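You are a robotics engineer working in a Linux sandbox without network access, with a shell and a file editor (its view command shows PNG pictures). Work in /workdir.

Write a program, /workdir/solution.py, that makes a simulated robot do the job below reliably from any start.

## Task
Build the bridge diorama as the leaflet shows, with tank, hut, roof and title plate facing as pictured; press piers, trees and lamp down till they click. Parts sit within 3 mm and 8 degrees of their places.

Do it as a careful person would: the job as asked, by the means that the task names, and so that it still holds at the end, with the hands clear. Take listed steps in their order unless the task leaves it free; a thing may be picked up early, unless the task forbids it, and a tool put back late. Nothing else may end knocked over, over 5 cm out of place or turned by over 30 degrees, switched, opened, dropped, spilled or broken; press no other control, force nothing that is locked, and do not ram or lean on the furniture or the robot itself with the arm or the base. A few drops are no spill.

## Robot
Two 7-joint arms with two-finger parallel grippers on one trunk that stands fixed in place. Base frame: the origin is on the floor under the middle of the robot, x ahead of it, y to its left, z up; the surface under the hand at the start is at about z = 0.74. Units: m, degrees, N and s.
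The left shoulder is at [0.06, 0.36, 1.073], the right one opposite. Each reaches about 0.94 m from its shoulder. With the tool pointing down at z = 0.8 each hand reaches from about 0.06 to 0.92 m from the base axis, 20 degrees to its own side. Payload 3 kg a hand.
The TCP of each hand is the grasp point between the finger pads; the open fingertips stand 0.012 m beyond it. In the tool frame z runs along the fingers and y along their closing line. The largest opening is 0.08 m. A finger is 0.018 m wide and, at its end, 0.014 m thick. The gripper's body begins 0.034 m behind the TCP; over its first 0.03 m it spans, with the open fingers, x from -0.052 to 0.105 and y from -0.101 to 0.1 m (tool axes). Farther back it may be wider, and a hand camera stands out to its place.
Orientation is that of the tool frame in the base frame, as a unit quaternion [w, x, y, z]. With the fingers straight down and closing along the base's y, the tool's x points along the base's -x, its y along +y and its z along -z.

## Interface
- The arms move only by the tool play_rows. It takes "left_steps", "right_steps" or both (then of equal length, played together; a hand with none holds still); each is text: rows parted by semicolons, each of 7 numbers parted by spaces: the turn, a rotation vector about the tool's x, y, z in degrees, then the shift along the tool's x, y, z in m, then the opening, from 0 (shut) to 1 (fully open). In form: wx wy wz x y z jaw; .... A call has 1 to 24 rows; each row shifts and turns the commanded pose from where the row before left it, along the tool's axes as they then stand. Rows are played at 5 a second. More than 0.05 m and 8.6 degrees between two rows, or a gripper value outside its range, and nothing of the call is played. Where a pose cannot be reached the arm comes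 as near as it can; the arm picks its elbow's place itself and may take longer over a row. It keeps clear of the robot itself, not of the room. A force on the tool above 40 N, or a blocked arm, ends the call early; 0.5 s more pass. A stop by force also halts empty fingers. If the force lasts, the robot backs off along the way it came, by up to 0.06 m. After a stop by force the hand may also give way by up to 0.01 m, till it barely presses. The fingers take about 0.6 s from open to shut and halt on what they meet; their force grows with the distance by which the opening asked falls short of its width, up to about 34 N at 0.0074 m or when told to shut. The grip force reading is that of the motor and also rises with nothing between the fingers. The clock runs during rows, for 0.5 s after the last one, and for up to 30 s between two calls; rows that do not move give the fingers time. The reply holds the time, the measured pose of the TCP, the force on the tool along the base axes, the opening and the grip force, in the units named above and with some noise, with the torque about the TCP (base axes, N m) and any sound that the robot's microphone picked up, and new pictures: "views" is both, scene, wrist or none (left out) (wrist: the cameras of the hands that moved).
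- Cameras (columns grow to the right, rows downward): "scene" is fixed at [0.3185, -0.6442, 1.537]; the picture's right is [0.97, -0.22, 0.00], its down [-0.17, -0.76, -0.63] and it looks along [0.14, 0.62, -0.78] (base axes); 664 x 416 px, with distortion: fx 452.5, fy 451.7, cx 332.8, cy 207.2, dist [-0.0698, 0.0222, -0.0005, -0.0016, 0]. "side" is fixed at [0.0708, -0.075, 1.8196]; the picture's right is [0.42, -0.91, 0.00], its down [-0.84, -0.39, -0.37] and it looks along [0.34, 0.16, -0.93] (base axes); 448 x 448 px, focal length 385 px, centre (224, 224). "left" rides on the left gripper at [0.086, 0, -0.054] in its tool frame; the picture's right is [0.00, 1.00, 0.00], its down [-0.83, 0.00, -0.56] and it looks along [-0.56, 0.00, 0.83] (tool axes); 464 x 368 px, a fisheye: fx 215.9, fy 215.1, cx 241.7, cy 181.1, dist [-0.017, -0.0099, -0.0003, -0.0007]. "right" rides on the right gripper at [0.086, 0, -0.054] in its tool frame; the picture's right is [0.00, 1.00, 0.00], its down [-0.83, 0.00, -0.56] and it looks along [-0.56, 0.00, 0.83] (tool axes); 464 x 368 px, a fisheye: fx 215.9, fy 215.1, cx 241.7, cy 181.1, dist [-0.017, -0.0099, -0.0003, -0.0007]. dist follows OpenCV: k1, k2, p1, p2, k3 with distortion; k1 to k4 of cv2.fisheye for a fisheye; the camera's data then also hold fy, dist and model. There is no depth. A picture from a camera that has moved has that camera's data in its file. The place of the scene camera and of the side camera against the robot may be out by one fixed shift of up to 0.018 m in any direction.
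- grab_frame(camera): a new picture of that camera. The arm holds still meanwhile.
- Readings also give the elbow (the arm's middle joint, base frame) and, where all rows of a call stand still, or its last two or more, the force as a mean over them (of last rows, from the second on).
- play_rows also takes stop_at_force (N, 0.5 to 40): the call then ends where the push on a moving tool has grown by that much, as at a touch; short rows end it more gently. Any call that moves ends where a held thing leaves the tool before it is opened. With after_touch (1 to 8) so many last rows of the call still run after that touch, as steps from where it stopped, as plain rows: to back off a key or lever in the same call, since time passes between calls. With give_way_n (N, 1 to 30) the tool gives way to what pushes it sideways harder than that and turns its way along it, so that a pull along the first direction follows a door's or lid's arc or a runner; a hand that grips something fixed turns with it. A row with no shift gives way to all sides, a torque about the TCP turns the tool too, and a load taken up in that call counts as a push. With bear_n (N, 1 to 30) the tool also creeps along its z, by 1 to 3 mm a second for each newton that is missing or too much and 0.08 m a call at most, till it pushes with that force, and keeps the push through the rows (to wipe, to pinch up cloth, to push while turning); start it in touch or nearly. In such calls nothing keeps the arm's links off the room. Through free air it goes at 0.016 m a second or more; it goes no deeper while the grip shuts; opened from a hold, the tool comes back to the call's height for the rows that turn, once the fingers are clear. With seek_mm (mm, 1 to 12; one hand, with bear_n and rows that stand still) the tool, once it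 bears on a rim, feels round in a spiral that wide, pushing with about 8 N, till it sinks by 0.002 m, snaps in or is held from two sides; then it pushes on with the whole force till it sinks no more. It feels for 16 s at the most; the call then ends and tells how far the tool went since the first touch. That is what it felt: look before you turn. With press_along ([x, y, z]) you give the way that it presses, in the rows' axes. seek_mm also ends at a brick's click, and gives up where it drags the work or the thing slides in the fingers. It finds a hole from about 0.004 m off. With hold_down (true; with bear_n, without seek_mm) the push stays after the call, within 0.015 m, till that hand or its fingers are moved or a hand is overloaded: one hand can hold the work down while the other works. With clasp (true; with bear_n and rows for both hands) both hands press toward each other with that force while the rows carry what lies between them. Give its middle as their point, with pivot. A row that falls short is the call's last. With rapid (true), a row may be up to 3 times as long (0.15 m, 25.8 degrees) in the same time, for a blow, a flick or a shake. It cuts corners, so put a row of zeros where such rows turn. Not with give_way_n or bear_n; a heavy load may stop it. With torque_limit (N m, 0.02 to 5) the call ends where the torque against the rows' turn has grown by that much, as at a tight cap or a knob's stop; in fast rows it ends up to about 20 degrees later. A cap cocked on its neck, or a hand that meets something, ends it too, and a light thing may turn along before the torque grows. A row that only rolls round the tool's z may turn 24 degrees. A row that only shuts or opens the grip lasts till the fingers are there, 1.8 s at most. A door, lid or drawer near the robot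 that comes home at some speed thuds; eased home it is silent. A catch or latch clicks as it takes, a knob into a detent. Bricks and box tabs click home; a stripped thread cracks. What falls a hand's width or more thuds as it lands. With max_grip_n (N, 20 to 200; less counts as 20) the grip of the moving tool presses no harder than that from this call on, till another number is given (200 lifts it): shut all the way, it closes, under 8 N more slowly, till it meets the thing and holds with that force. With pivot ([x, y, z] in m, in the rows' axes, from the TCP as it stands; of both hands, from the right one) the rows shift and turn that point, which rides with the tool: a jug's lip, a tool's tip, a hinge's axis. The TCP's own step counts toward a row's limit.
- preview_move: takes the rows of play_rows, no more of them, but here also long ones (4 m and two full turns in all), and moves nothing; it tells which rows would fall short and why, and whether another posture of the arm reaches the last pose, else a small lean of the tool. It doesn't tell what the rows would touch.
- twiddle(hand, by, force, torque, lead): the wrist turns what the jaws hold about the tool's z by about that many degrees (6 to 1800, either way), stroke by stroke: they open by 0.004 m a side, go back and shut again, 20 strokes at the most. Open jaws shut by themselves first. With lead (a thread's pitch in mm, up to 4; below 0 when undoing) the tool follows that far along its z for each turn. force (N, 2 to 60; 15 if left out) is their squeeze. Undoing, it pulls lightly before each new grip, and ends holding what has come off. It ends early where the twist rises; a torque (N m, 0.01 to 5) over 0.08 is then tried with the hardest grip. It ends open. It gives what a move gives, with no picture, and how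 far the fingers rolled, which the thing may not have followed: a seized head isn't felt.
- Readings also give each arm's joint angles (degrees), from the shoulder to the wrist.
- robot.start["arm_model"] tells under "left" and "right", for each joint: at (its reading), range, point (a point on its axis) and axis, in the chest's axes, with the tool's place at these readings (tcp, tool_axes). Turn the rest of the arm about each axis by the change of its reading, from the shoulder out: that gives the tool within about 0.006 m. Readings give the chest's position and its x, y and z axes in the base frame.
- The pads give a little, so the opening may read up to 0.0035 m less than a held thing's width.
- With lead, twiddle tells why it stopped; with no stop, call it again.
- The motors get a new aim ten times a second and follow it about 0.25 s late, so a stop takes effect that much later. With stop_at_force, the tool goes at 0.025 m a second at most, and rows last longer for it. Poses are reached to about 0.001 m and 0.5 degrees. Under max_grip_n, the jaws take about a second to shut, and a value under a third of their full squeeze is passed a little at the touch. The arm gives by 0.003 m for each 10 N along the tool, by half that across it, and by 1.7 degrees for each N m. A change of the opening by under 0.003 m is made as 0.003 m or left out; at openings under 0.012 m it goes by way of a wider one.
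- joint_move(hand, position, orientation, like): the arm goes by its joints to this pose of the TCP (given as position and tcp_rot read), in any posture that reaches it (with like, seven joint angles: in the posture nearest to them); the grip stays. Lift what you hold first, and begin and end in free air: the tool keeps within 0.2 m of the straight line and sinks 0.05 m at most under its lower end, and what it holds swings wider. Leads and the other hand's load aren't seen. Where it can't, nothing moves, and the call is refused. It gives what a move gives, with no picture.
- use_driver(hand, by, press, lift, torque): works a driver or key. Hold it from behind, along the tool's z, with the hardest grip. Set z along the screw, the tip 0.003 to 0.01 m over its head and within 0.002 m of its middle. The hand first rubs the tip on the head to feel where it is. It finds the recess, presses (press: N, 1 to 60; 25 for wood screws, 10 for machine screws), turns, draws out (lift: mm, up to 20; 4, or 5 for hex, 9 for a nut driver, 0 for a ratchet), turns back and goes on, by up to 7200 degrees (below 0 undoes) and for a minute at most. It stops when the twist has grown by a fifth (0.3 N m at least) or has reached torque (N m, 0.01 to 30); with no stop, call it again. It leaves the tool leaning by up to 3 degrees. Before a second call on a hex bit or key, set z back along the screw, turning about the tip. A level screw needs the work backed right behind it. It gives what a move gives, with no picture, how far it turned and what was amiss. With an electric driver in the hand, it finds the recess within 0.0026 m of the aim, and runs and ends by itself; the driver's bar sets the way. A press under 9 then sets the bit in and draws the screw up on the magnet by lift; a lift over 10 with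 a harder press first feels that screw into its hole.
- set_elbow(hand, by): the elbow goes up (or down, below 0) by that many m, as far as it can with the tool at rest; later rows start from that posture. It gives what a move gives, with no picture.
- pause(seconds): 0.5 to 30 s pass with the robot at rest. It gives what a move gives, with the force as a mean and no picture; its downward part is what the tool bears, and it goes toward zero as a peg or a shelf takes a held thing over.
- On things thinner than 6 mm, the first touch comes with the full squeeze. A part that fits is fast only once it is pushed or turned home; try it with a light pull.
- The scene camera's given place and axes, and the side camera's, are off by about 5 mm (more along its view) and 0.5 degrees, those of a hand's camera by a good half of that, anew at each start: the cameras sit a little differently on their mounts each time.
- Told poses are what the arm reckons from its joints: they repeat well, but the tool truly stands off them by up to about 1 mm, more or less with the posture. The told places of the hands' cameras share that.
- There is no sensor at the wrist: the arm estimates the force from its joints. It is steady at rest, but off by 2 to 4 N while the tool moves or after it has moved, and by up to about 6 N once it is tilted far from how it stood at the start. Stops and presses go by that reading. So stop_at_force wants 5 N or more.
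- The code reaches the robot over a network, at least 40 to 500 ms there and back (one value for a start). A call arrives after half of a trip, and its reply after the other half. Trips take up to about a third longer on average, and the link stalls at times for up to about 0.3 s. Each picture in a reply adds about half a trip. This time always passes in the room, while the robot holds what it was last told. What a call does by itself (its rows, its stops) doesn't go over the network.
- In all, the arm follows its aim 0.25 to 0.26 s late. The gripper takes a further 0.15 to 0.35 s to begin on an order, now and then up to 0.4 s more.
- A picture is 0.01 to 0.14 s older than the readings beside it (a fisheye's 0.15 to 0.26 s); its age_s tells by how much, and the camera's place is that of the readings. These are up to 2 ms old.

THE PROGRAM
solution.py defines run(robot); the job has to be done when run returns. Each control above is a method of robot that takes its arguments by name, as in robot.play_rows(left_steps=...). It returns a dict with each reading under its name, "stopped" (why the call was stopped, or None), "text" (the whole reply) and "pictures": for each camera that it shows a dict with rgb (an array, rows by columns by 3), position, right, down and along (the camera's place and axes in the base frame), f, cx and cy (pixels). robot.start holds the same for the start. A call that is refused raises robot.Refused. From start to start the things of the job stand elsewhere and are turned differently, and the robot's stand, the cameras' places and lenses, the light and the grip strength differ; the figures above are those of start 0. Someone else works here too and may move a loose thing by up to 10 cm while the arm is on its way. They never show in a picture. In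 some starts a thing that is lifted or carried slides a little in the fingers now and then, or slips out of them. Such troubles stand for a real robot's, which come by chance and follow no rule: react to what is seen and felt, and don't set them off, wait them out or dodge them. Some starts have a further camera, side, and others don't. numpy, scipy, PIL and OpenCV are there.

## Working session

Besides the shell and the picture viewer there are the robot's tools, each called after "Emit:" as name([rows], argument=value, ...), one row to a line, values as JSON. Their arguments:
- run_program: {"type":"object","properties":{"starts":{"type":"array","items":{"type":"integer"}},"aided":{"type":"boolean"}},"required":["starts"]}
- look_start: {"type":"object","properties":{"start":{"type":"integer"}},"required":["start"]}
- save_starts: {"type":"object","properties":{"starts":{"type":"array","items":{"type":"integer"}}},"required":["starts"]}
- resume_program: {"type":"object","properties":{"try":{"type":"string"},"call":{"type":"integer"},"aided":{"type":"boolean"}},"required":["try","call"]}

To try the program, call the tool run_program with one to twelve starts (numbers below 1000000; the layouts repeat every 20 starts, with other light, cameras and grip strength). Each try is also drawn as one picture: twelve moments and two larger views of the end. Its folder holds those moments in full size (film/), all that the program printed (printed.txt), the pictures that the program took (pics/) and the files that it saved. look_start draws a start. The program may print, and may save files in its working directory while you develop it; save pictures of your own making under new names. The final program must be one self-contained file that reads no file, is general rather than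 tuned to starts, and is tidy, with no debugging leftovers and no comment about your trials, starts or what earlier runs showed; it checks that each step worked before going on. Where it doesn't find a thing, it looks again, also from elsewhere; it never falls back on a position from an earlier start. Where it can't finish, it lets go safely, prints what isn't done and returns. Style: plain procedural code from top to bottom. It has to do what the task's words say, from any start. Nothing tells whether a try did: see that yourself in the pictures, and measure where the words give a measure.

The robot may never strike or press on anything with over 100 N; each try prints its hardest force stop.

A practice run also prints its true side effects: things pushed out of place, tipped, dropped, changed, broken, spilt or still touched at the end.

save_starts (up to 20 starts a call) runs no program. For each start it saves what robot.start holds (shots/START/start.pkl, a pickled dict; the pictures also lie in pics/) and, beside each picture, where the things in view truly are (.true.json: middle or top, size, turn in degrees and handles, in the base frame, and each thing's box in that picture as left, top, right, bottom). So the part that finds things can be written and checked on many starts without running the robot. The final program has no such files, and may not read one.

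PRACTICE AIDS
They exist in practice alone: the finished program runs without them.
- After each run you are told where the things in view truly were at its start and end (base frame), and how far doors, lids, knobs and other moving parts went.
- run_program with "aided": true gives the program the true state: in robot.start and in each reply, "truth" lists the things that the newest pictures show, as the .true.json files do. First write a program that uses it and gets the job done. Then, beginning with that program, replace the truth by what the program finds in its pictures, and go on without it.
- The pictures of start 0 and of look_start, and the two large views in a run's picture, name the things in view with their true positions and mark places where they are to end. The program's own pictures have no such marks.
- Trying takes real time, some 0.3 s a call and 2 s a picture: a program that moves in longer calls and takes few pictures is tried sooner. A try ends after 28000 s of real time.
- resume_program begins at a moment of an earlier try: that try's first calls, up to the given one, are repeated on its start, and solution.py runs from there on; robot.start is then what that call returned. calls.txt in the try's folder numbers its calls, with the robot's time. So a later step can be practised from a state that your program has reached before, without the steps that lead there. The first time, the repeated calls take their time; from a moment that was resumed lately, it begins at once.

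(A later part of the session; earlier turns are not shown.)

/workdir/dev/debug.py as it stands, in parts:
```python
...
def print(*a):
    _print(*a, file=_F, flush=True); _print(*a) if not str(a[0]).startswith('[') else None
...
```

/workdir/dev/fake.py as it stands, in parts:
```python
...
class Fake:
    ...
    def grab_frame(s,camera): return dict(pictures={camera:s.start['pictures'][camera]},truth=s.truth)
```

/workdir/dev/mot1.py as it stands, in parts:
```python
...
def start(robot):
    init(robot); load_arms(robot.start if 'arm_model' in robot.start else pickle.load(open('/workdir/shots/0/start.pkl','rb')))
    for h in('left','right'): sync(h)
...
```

```bash
cd /workdir; cat > tmp/probe.py <<'E'
def run(robot):
    print(robot.start["text"][:1500])
    for camera in ("right", "scene"):
        robot.grab_frame(camera=camera)
E
cp tmp/probe.py solution.py; cat src/40_arm.py | sed -n 1,290p
```

```text
# ---------------------------------------------------------------- arm kinematics and clearance

POSTURE_WEIGHTS = np.array([0.3, 0.1, 1.0, 0.0, 0.5, 0.0, 0.0])
STRETCHED_ELBOW = math.radians(30)
LONGEST_SWING = 1.4
PARKED = np.array([-0.3, -0.55, 0, 2.3, 0, 1.0, 0])
HAND_BALLS = np.array([(0, 0, -260, 60), (0, 0, -200, 60), (0, 0, -140, 60), (0, 0, -78, 56),
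                       (0, 68, -72, 48), (0, -68, -72, 48), (0, -70, -140, 35),
                       (93, 0, -66, 24)]) * MM


def forward(hand, q):
    """Tool poses, joint places and joint axes for a batch of postures."""
    arm = arms[hand]
    R, t = np.tile(np.eye(3), (len(q), 1, 1)), np.zeros((len(q), 3))
    joints, axes = np.zeros((2, len(q), 7, 3))
    for i in range(7):
        joints[:, i], axes[:, i] = R @ arm.points[i] + t, R @ arm.axes[i]
        K = np.cross(np.eye(3), arm.axes[i])
        angle = (q[:, i] - arm.zero[i])[:, None, None]
        R = R @ (np.eye(3) + np.sin(angle) * K + (1 - np.cos(angle)) * (K @ K))
        t = joints[:, i] - R @ arm.points[i]
    T = np.tile(np.eye(4), (len(q), 1, 1))
    T[:, :3, :3], T[:, :3, 3] = R, t
    return T @ arm.tool, joints, axes


def strain(hand, q):
    """How awkward postures are, and the slope of that."""
    low, high = arms[hand].limits
    near = np.maximum(0, q - high + 0.4) - np.maximum(0, low + 0.4 - q)
    return (POSTURE_WEIGHTS * q * q + 12 * near * near).sum(-1), 2 * POSTURE_WEIGHTS * q + 24 * near


def inverse(hand, targets, q, rounds=25, ease=0.0):
    """Postures near q that reach the targets, and their strain (infinite where none does)."""
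    low, high = arms[hand].limits
    for k in range(rounds):
        T, joints, axes = forward(hand, q)
        error = np.c_[targets[:, :3, 3] - T[:, :3, 3], 0.3 * rotvec(targets[:, :3, :3] @ T[:, :3, :3].swapaxes(1, 2))]
        Jt = np.concatenate([np.cross(axes, T[:, None, :3, 3] - joints), 0.3 * axes], 2)
        J = Jt.swapaxes(1, 2)
        relief = np.clip(-ease * strain(hand, q)[1], -0.1, 0.1)[..., None] * (k < rounds - 6)
        step = relief + Jt @ np.linalg.solve(J @ Jt + 2e-4 * np.eye(6), error[..., None] - J @ relief)
        q = q + step[..., 0] * 0.4 / np.maximum(0.4, np.abs(step).max(1))
        if ease and k < rounds / 3:
            middle = (low[6] + high[6]) / 2
            q[:, 6] = middle + (q[:, 6] - middle + math.pi) % (2 * math.pi) - math.pi
            q[:, :6] = np.clip(q[:, :6], low[:6] + 0.06, high[:6] - 0.06)
        else:
            q = np.clip(q, low + 0.06, high - 0.06)
    return q, np.where(np.linalg.norm(error, axis=1) < MM, strain(hand, q)[0], np.inf)


def postures(hand, targets):
    """The easiest posture for each target pose, and its strain."""
    targets = np.repeat(np.array(targets), 3, axis=0)
    offset = targets[:, :3, 3] - arms[hand].points[0]
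    seeds = np.tile([[0, 0.3, 0, 2.2, roll, 0.7, 0] for roll in (-1, 0, 1)], (len(targets) // 3, 1))
    seeds[:, 0] = -SIDE[hand] * np.arctan2(offset[:, 1], offset[:, 0])
    q, cost = inverse(hand, targets, seeds, rounds=50, ease=0.08)
    best = cost.reshape(-1, 3).argmin(1) + np.arange(0, len(cost), 3)
    return q[best], cost[best]


def arm_balls(hand, q):
    """Centres and radii of balls: four up to the elbow, eight down to the flange, then on hand and load."""
    T, joints, axes = forward(hand, q)
    shoulder, bend, elbow, wrist = joints[:, [0, 2, 3, 4]].transpose(1, 0, 2)
    links = [shoulder - (0, 0, 0.27), shoulder - (0, 0, 0.14), shoulder, (shoulder + bend) / 2, elbow,
             (2 * elbow + wrist) / 3, (elbow + 2 * wrist) / 3, wrist + 0.05 * axes[:, 5],
             wrist - 0.05 * axes[:, 5]]
    riders = np.r_[HAND_BALLS, [(0, side * (arms[hand].jaw * 0.04 + 0.011), -0.006, 0.024) for side in BOTH]]
    load, on_hand = arms[hand].load, len(riders)
    if load:
        skin = SHAPES[load.kind].skin
        riders = np.r_[riders, [(*point, 0.006) for point in apply(inv(load.held), skin[::len(skin) // 40])]]
    riding = riders[:, :3] @ T[:, :3, :3].swapaxes(1, 2) + T[:, None, :3, 3]
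    riding[:, on_hand:, 2] -= load.grasp.sag * MM if load else 0
    return (np.concatenate([np.stack(links, 1), riding], 1),
            np.r_[0.11, 0.1, 0.11, 0.09, 0.11, 0.1, 0.1, 0.075, 0.075, riders[:, 3]])


def other(hand):
    return HANDS[hand == "left"]


def obstacles(without=None):
    """Points on all that stands on the table."""
    standing = [thing for thing in world.things if thing.name != getattr(without, "name", None) and not thing.hand]
    return np.concatenate([world.clutter] + [apply(thing.pose, SHAPES[thing.kind].skin) for thing in standing])


def arm_clearance(hand, q, tree, in_transit=False, beside=PARKED):
    """Least room round an arm per posture, the other arm standing beside it; in transit also round the hand."""
    centres, radii = arm_balls(hand, q)
    own = np.linalg.norm(centres[:, 9:17, None] - centres[:, None, :4], axis=3) - radii[9:17, None] - radii[:4]
    span = slice(4, None if in_transit else 12)
    room = np.minimum(tree.query(centres[:, span], distance_upper_bound=0.2)[0], centres[:, span, 2] - TABLE)
    walls = (np.array([world.back, world.left]) + 0.01 - centres[:, span, :2]).min(2)
    room = np.minimum.reduce([room, walls, centres[:, span, 1] - ARMS_RIGHT]) - radii[span]
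    if in_transit and arms[hand].load:
        room = np.c_[room, centres[:, -1, :2] - (world.front, world.right)]
    theirs, their_radii = arm_balls(other(hand), np.atleast_2d(beside))
    between = np.linalg.norm(centres[:, 4:, None] - theirs[:, None], axis=3) - radii[4:, None] - their_radii
    return np.minimum.reduce([room.min(1), between.min((1, 2)) - 0.01, own.min((1, 2)) + 0.02])


# ---------------------------------------------------------------- moving

def tool_pose(hand):
    w, x, y, z = world.reading[hand + "_tcp_rot"]
    return frame(world.reading[hand + "_position"], Rotation.from_quat([x, y, z, w]).as_matrix())


def take_reading(reply):
    world.reading = reply
    for hand in HANDS:
        arms[hand].q = np.radians(reply[hand + "_joint angles"])


def take_reply(hand, reply):
    """Notes what a move has reported; returns why the arm stopped early, if it did."""
    take_reading(reply)
    world.heard += str(reply.get("heard", ""))
    if reply["stopped"]:
        arms[hand].aim = tool_pose(hand)
        if arms[hand].load and "left the tool" in reply["stopped"]:
            raise Trouble(f"the {arms[hand].load.kind} has slipped out of the fingers")
    return reply["stopped"]


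def play(hand, rows, **options):
    """Plays rows and follows the commanded pose; returns why the arm stopped early, if it did."""
    arm = arms[hand]
    for i in range(0, len(rows), 24):
        text = ";".join(" ".join(f"{v:.6f}" for v in (*np.degrees(row[3:]), *row[:3], arm.jaw))
                        for row in rows[i:i + 24])
        try:
            reply = world.robot.play_rows(**{hand + "_steps": text}, **options)
        except world.robot.Refused as refusal:
            raise Trouble(f"the {hand} arm refused a move") from refusal
        if take_reply(hand, reply):
            return reply["stopped"]
        for row in rows[i:i + 24]:
            arm.aim = arm.aim @ twist(row)
    return None


def glide(hand, *targets, step=0.03, rest=1, **options):
    """Moves the tool along straight lines through the targets."""
    rows, at = [], arms[hand].aim
    for target in targets:
        way, spin = target[:3, 3] - at[:3, 3], rotvec(inv(at) @ target)
        count = int(max(np.linalg.norm(way) / step, np.linalg.norm(spin) / 0.13)) + 1
        for _ in range(count):
            rows.append(np.r_[at[:3, :3].T @ way, spin] / count)
            at = at @ twist(rows[-1])
    return play(hand, rows + [np.zeros(6)] * rest, **options)


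def set_jaws(hand, millimetres):
    arms[hand].jaw = min(1.0, millimetres / 80)
    play(hand, [np.zeros(6)])


def back_off(hand, target):
    """Takes a hand away from what has stopped it on its way to a target, and keeps clear of that from then on."""
    arm = arms[hand]
    away = unit(world.reading[hand + "_contact_force"] + 8 * unit(arm.aim[:3, 3] - target[:3, 3]))
    centres, radii = arm_balls(hand, arm.q[None])
    world.clutter = np.r_[world.clutter, centres[0, 12:17] - np.outer(radii[12:17], away)]
    glide(hand, shift(z=30) @ frame(0.04 * away) @ arm.aim, stop_at_force=15)


def swing(hand, q, target):
    """One move by the joints; a move that the robot refuses is made in two halves or, if short, straight."""
    arm = arms[hand]
    x, y, z, w = Rotation.from_matrix(target[:3, :3]).as_quat().tolist()
    try:
        reply = world.robot.joint_move(hand=hand, position=target[:3, 3].tolist(),
                                       orientation=[w, x, y, z], like=np.degrees(q).tolist())
        arm.aim = target
        stopped = take_reply(hand, reply)
    except world.robot.Refused:
        if np.abs(q - arm.q).max() > 0.4:
            half = (q + arm.q) / 2
            swing(hand, half, forward(hand, half[None])[0][0])
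            return swing(hand, q, target)
        stopped = glide(hand, target)
    if stopped:
        back_off(hand, target)
    if stopped or apart(tool_pose(hand), target)[0] > 5:
        arm.aim = tool_pose(hand)
        raise Trouble(f"the {hand} arm was stopped on its way")


def route(hand, goal, beside=PARKED):
    """Postures that lead the arm to the goal posture with room to spare, or None."""
    start, tree = arms[hand].q, cKDTree(obstacles())
    low, high = arms[hand].limits

    def raised(q, height):
        lifted, cost = inverse(hand, shift(0, 0, height) @ forward(hand, q[None])[0], q[None])
        leaned = q - np.array([0, 1, 0, 0.3, 0, -0.7, 0]) * height / 450
        return lifted[0] if np.isfinite(cost[0]) else np.clip(leaned, low + 0.06, high - 0.06)

    def free(i, j):
        count = int(np.abs(stops[j] - stops[i]).max() / 0.06) + 3
        growth = np.linspace(0, 0.004 * count, count)
        wanted = np.minimum(0.03, np.minimum(room[i] + growth, room[j] + growth[::-1])) - 0.003
        return (arm_clearance(hand, np.linspace(stops[i], stops[j], count), tree, True, beside) > wanted).all()

    stops = np.array([start, goal])
    room = np.minimum(0.03, arm_clearance(hand, stops, tree, True, beside))
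    room -= 0.3 * np.abs(room) + 0.002
    if free(0, 1):
        return [goal]
    stops = np.array([start, goal] + [raised(q, height) for height in (50, 110, 200, 320)
                                      for q in (start, goal, (start + goal) / 2)])
    stops = np.r_[stops, np.clip(stops[8:] + np.random.default_rng(0).normal(0, 0.4, (6, 6, 7)),
                                 low + 0.1, high - 0.1).reshape(-1, 7)]
    room = np.r_[room, [0.03] * (len(stops) - 2)]
    legs = 0.6 + np.linalg.norm((stops[:, None] - stops) * (1, 1, 1, 1, 0.6, 0.6, 0.3), axis=2)
    cramped = 2 + np.flatnonzero(arm_clearance(hand, stops[2:], tree, True, beside) < 0.03)
    legs[cramped] = legs[:, cramped] = legs[0, 1] = legs[1, 0] = np.inf
    proven = set()
    while True:
        lengths, toward_goal = dijkstra(legs, indices=1, return_predecessors=True)
        if np.isinf(lengths[0]):
            return None
        way = [0]
        while way[-1] != 1:
            way.append(toward_goal[way[-1]])
        for i, j in zip(way, way[1:]):
            if (i, j) not in proven and not free(i, j):
                legs[i, j] = legs[j, i] = np.inf
                break
            proven.add((i, j))
        else:
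            return list(stops[way[1:]])


def follow_route(hand, q, target):
    """Goes to a posture by swings that are short enough to keep to the planned way."""
    way = route(hand, q, arms[other(hand)].q)
    if way is None:
        raise Trouble(f"the {hand} arm has no free way")
    vias = [via for start, end in zip([arms[hand].q] + way, way)
            for via in np.linspace(start, end, int(np.abs(end - start).max() / LONGEST_SWING) + 2)[1:]]
    for via in vias[:-1]:
        swing(hand, via, forward(hand, via[None])[0][0])
    swing(hand, q, target)


def park(hand):
    """Folds an arm up on its own side, out of the other's way."""
    if not arms[hand].parked:
        q = np.r_[PARKED[:6], arms[hand].q[6].clip(-2.5, 1.0)]
        follow_route(hand, q, forward(hand, q[None])[0][0])
        arms[hand].parked = True


def travel(hand, q, target):
    """Takes the tool to a pose in free air, in the posture q."""
    park(other(hand))
    arms[hand].parked = False
    follow_route(hand, q, target)


def set_up(robot):
    start = robot.start
    world.robot, world.heard, world.things = robot, "", []
    world.doubt, world.dice = 0, np.random.default_rng(0)
    for hand in HANDS:
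        model, chest = start["arm_model"][hand], np.array(start["chest position"])
        axes = Rotation.from_matrix(np.array(model["tool_axes"]).T).as_matrix()
        arms[hand] = Record(zero=np.radians(model["at"]), limits=np.radians(model["range"]).T,
                            points=model["point"] + chest, axes=unit(model["axis"]),
                            tool=frame(model["tcp"] + chest, axes), jaw=1.0, load=None, parked=False)
        arms[hand].limits[0, 3] = STRETCHED_ELBOW
    take_reading(start)
    for hand in HANDS:
        arm, picture = arms[hand], start["pictures"][hand]
        arm.aim = tool_pose(hand)
        arm.mount = arm.told_mount = inv(arm.aim) @ told_camera(picture)
```

Emit:
resume_program(try="046_start145", call=463)

```text
start 145: the program ran to its end; ended at 775 s after 2 calls; force stops 0; side effects: none; picture: runs/047_start145/film.png
truly, at the start (base frame, m): diorama base middle [0.609, 0.101, 0.765], turned -90.0 degrees; bridge truss middle [0.68, 0.36, 0.757], turned -110.0 degrees; bridge truss middle [0.732, 0.421, 0.757], turned -89.0 degrees; bridge deck middle [0.551, 0.422, 0.745], turned -102.0 degrees; guard hut middle [0.914, -0.135, 0.757], turned 94.0 degrees; hut roof middle [0.664, -0.117, 0.751], turned 110.0 degrees; title plate middle [0.457, -0.072, 0.749], turned 120.0 degrees; forest green model middle [0.501, -0.226, 0.757], turned -167.0 degrees; bridge pier middle [0.541, 0.303, 0.75], turned -92.0 degrees; model tree middle [0.49, -0.362, 0.753], turned 48.0 degrees; bridge pier middle [0.447, 0.443, 0.75], turned 129.0 degrees; model tree middle [0.675, -0.208, 0.753], turned -31.0 degrees; model street lamp middle [0.789, -0.189, 0.748], turned 127.0 degrees
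truly, at the end (base frame, m): diorama base middle [0.608, 0.101, 0.765], turned -90.0 degrees; bridge truss middle [0.645, 0.1, 0.791], turned -90.0 degrees; bridge truss middle [0.573, 0.101, 0.791], turned -90.0 degrees; bridge deck middle [0.609, 0.1, 0.78], turned -90.0 degrees; guard hut middle [0.914, -0.135, 0.757], turned 94.0 degrees; hut roof middle [0.664, -0.117, 0.751], turned 110.0 degrees; title plate middle [0.537, 0.101, 0.763], turned -90.0 degrees; forest green model middle [0.61, 0.094, 0.798], turned -90.0 degrees; bridge pier middle [0.609, 0.141, 0.767], turned -90.0 degrees; model tree middle [0.49, -0.362, 0.753], turned 48.0 degrees; bridge pier middle [0.608, 0.061, 0.767], turned -90.0 degrees; model tree middle [0.675, -0.208, 0.753], turned -31.0 degrees; model street lamp middle [0.789, -0.189, 0.748], turned 127.0 degrees; blue retail carton middle [1.006, -0.3, 0.765], turned -88.0 degrees; blue retail carton middle [1.006, -0.303, 0.815], turned -92.0 degrees; diorama leaflet middle [0.912, 0.144, 0.873], turned -106.0 degrees
truly, parts that move: green gift box lid flap turns from 90 (shut) to 0 (open) degrees: 0 at the start, 0 to 0 on the way, 0 at the end
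time: 775.0
left_position: [0.4976, 0.4954, 1.2405]
left_tcp_rot: [0.167, 0.225, 0.955, 0.098]
left_contact_force: [-0.1, -0.1, 0.7]
left_moment: [-0.12, 0.07, 0.23]
left_finger_gap: 0.0159
left_grasp_force: 0.1
left_joint angles: [-17.4, -31.5, 0.1, 131.7, 0.3, 57.4, -44.0]
left_elbow: [-0.0298, 0.3311, 1.3861]
right_position: [0.909, -0.137, 0.7705]
right_tcp_rot: [-0.06, 0.807, 0.457, 0.369]
right_contact_force: [0.3, -1.1, 0.0]
right_moment: [-0.41, -0.28, 0.13]
right_finger_gap: 0.0688
right_grasp_force: 0.1
right_joint angles: [10.3, 81.0, 10.0, 44.5, 35.2, 18.9, 99.4]
right_elbow: [0.3771, -0.2879, 1.042]
right joints allow a turn about the tool's z of: [20.0, -340.0]
chest position: [-0.0001, 0.0, 1.0729]
chest axes: [[1.0, 0.0, 0.0], [0.0, 1.0, 0.0], [0.0, 0.0, 1.0]]
```

```bash
cd /workdir; cat solution.py | head; ls runs | tail -3; ls runs/047_start145 runs/047_start145/pics | tail -12
```

```text
def run(robot):
    print(robot.start["text"][:1500])
    for camera in ("right", "scene"):
        robot.grab_frame(camera=camera)
046_start148
046_start149
047_start145
calls.txt
film
film.png
pics
printed.txt
solution.py

runs/047_start145/pics:
510_right.json
510_right.png
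511_scene.json
511_scene.png
```

Emit:
resume_program(try="046_start145", call=464)

```text
start 145: the program ran to its end; ended at 777 s after 2 calls; force stops 0; side effects: none; picture: runs/048_start145/film.png
truly, at the start (base frame, m): diorama base middle [0.609, 0.101, 0.765], turned -90.0 degrees; bridge truss middle [0.68, 0.36, 0.757], turned -110.0 degrees; bridge truss middle [0.732, 0.421, 0.757], turned -89.0 degrees; bridge deck middle [0.551, 0.422, 0.745], turned -102.0 degrees; guard hut middle [0.914, -0.135, 0.757], turned 94.0 degrees; hut roof middle [0.664, -0.117, 0.751], turned 110.0 degrees; title plate middle [0.457, -0.072, 0.749], turned 120.0 degrees; forest green model middle [0.501, -0.226, 0.757], turned -167.0 degrees; bridge pier middle [0.541, 0.303, 0.75], turned -92.0 degrees; model tree middle [0.49, -0.362, 0.753], turned 48.0 degrees; bridge pier middle [0.447, 0.443, 0.75], turned 129.0 degrees; model tree middle [0.675, -0.208, 0.753], turned -31.0 degrees; model street lamp middle [0.789, -0.189, 0.748], turned 127.0 degrees
truly, at the end (base frame, m): diorama base middle [0.608, 0.101, 0.765], turned -90.0 degrees; bridge truss middle [0.645, 0.1, 0.791], turned -90.0 degrees; bridge truss middle [0.573, 0.101, 0.791], turned -90.0 degrees; bridge deck middle [0.609, 0.1, 0.78], turned -90.0 degrees; guard hut middle [1.02, -0.117, 0.757], turned -122.0 degrees; hut roof middle [0.664, -0.117, 0.751], turned 110.0 degrees; title plate middle [0.537, 0.101, 0.763], turned -90.0 degrees; forest green model middle [0.61, 0.094, 0.798], turned -90.0 degrees; bridge pier middle [0.609, 0.141, 0.767], turned -90.0 degrees; model tree middle [0.49, -0.362, 0.753], turned 48.0 degrees; bridge pier middle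 [0.608, 0.061, 0.767], turned -90.0 degrees; model tree middle [0.675, -0.208, 0.753], turned -31.0 degrees; model street lamp middle [0.789, -0.189, 0.748], turned 127.0 degrees; blue retail carton middle [1.006, -0.3, 0.765], turned -88.0 degrees; blue retail carton middle [1.006, -0.303, 0.815], turned -92.0 degrees; diorama leaflet middle [0.912, 0.144, 0.873], turned -105.0 degrees
time: 776.7
left_position: [0.4976, 0.4954, 1.2405]
left_tcp_rot: [0.167, 0.225, 0.955, 0.098]
left_contact_force: [0.0, -0.4, 0.9]
left_mean force: [-0.07, -0.28, 0.65]
left_moment: [-0.15, 0.11, 0.23]
left_finger_gap: 0.0159
left_grasp_force: 0.0
left_joint angles: [-17.4, -31.5, 0.1, 131.7, 0.3, 57.4, -44.0]
left_elbow: [-0.03, 0.3323, 1.386]
right_position: [0.9089, -0.1372, 0.7707]
right_tcp_rot: [-0.06, 0.807, 0.456, 0.37]
right_contact_force: [0.0, -0.1, -0.2]
right_mean force: [0.01, -0.81, 1.74]
right_moment: [-0.28, -0.21, -0.12]
right_finger_gap: 0.0
right_grasp_force: 32.0
right_joint angles: [10.2, 80.9, 10.1, 44.8, 35.3, 18.6, 99.2]
right_elbow: [0.3769, -0.288, 1.0431]
right joints allow a turn about the tool's z of: [20.0, -340.0]
chest position: [-0.0001, 0.0001, 1.0729]
chest axes: [[1.0, 0.0, 0.0], [0.0, 1.0, -0.0001], [0.0, 0.0001, 1.0]]
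stopped in row 1 (right hand): the held thing left the tool; the commanded pose is now the measured one
```

```bash
cd /workdir; cp tmp/final_v3.py solution.py; ls runs | tail -3
```

```text
046_start149
047_start145
048_start145
```

```bash
cd /workdir; export OMP_NUM_THREADS=1 OPENBLAS_NUM_THREADS=1; python3 - <<'E'
import cv2,numpy as np,glob
a=[cv2.imread(f) for f in sorted(glob.glob('runs/047_start145/pics/*.png'))+sorted(glob.glob('runs/048_start145/pics/*.png'))]
print([x.shape for x in a])
r=[cv2.resize(x,(int(x.shape[1]*500/x.shape[0]),500),interpolation=cv2.INTER_CUBIC) for x in a]
cv2.imwrite('tmp/a.png',np.vstack([np.hstack(r[:2]),np.hstack(r[2:4])]))
E
cat mk.sh; cat dev/rep.py; cat tmp/t98.py; for r in runs/*_start{5,25,45,65,85,105,125}; do echo $r $(ls $r | tr '\n' ' '); grep -i "hut" $r/printed.txt | grep -v "^ *$" | head -6 | cut -c1-200; done
```

```text
[(368, 464, 3), (416, 664, 3), (368, 464, 3), (416, 664, 3)]
#!/bin/bash
cd /workdir
case "$1" in final) cat src/*.py;; drops) cat src/*.py dev/debug.py dev/drops.py;; *) cat src/*.py dev/debug.py;; esac > solution.py
python3 -m py_compile solution.py && python3 -m pyflakes solution.py 2>/dev/null | head
# replay harness for debug runs
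exec(open('/workdir/dev/off.py').read())
def open_run(name):
    d=pickle.load(open(f'/workdir/runs/{name}/dbg.pkl','rb')); set_up(Record(start=dict(d['start'],pictures=d['pics'])))
    for h in HANDS: arms[h].mount=d['arms'][h]['mount']; arms[h].white=d['arms'][h]['white']
    for k,v in d['world'].items(): setattr(world,k,v)
    return d['log']
def enter(e):
    world.reading=e['reading']; p=dict(e['pic']); p['rgb']=cv2.imdecode(p['rgb'],1)
    v=make_view(e['hand'],p); v.e=e; import copy
    world.things=[Record(**{"tumbled":False,**copy.deepcopy(t)}) for t in e["things"]]
    for h in HANDS: arms[h].load=None
    for t in world.things:
        if t.hand: t.pose=v.tool@inv(getattr(t,'held',t.grasp.pose)); arms[t.hand].load=t
    if len(world.things)>1: world.base,world.leaflet=world.things[:2]
    return v
def truth_of(e,t):
    c=[x for x in e['truth'] if kind_of(x)==t.kind]
    return min(c,key=lambda x:np.linalg.norm(np.array(x['centre'])-middle_of(t))) if c else None
def caller(e): return '/'.join(x for x in e['stack'] if x not in('g','snapshot','call'))
def from_pics(run,name,gap=49.5):
    import json
    p=json.load(open(f'/workdir/runs/{run}/pics/{name}.json')); p['rgb']=cv2.imread(f'/workdir/runs/{run}/pics/{name}.png')[...,::-1]
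    h=name.split('_')[1]; tool=told_camera(p)@inv(arms[h].told_mount)
    world.reading={h+'_position':tool[:3,3],h+'_finger_gap':gap*MM}
    return make_view(h,p)
exec(open('/workdir/dev/rep.py').read())
log=open_run('039_start97'); v=enter(log[21])
print([t.kind for t in world.things])
def stage(n,tree_at):
    enter(log[21]); world.base.pose=on_table(.496,.123,-82); world.base.lost=False
    left=[t for t in world.things[2:]]
    for kind,*place in STEPS[:n]:
        t=next(t for t in left if t.kind==kind); left.remove(t); t.seat=shift(*place); t.pose=world.base.pose@t.seat
    t=min((t for t in left if t.kind=='tree'),key=lambda t:math.dist(middle_of(t)[:2],(.627,.034)))
    t.pose=resting('tree',turn('z',tree_at[2])@turn('y',88),*tree_at[:2]); t.examined=True
    return t
for n in (3,10):
    t=stage(n,(.627,.034,101))
    for i in range(6):
        t0=time.process_time(); e,a,b=plan_move(t,None)
        print(n,e,middle_of(t)[:2]*1000,'->',b and (apply(b.pose,SHAPES['tree'].middle)[:2]*1000),round(time.process_time()-t0,1),flush=True)
        if e!='drag': break
        t.pose=b.pose
t=stage(10,(.641,.081,108))
for i in range(6):
    t0=time.process_time(); e,a,b=plan_move(t,None)
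    print(e,middle_of(t)[:2]*1000,'->',b and (apply(b.pose,SHAPES['tree'].middle)[:2]*1000),round(time.process_time()-t0,1),flush=True)
    if e!='drag': break
    t.pose=b.pose
runs/012_start5 calls.txt film film.png log.pkl pics printed.txt solution.py
no look hut
runs/015_start5 calls.txt dbg.pkl film film.png log.txt pics printed.txt solution.py
Not done: tank, truss, truss, plate, hut, roof, lamp, tree, tree
runs/016_start5 calls.txt dbg.pkl film film.png log.txt pics printed.txt solution.py
Not done: deck, plate, hut
runs/018_start25 calls.txt dbg.pkl film film.png log.txt pics printed.txt solution.py
Not done: deck, tank, truss, truss, plate, hut, roof, lamp, tree, tree
runs/022_start45 calls.txt dbg.pkl film film.png log.txt pics printed.txt solution.py
Setback: the hut is not where it was.
<run_path>.Trouble: the hut is not where it was
runs/028_start65 calls.txt dbg.pkl film film.png log.txt pics printed.txt solution.py
runs/032_start85 calls.txt dbg.pkl film film.png log.txt pics printed.txt solution.py
Setback: the hut was let fall.
Setback: a hut is not to be seen.
Setback: a hut is not to be seen.
Setback: a hut is not to be seen.
Setback: a hut is not to be seen.
Setback: a hut is not to be seen.
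runs/034_start105 calls.txt film film.png pics printed.txt solution.py
Setback: the hut has slipped out of the fingers.
runs/042_start125 calls.txt film film.png pics printed.txt solution.py
```

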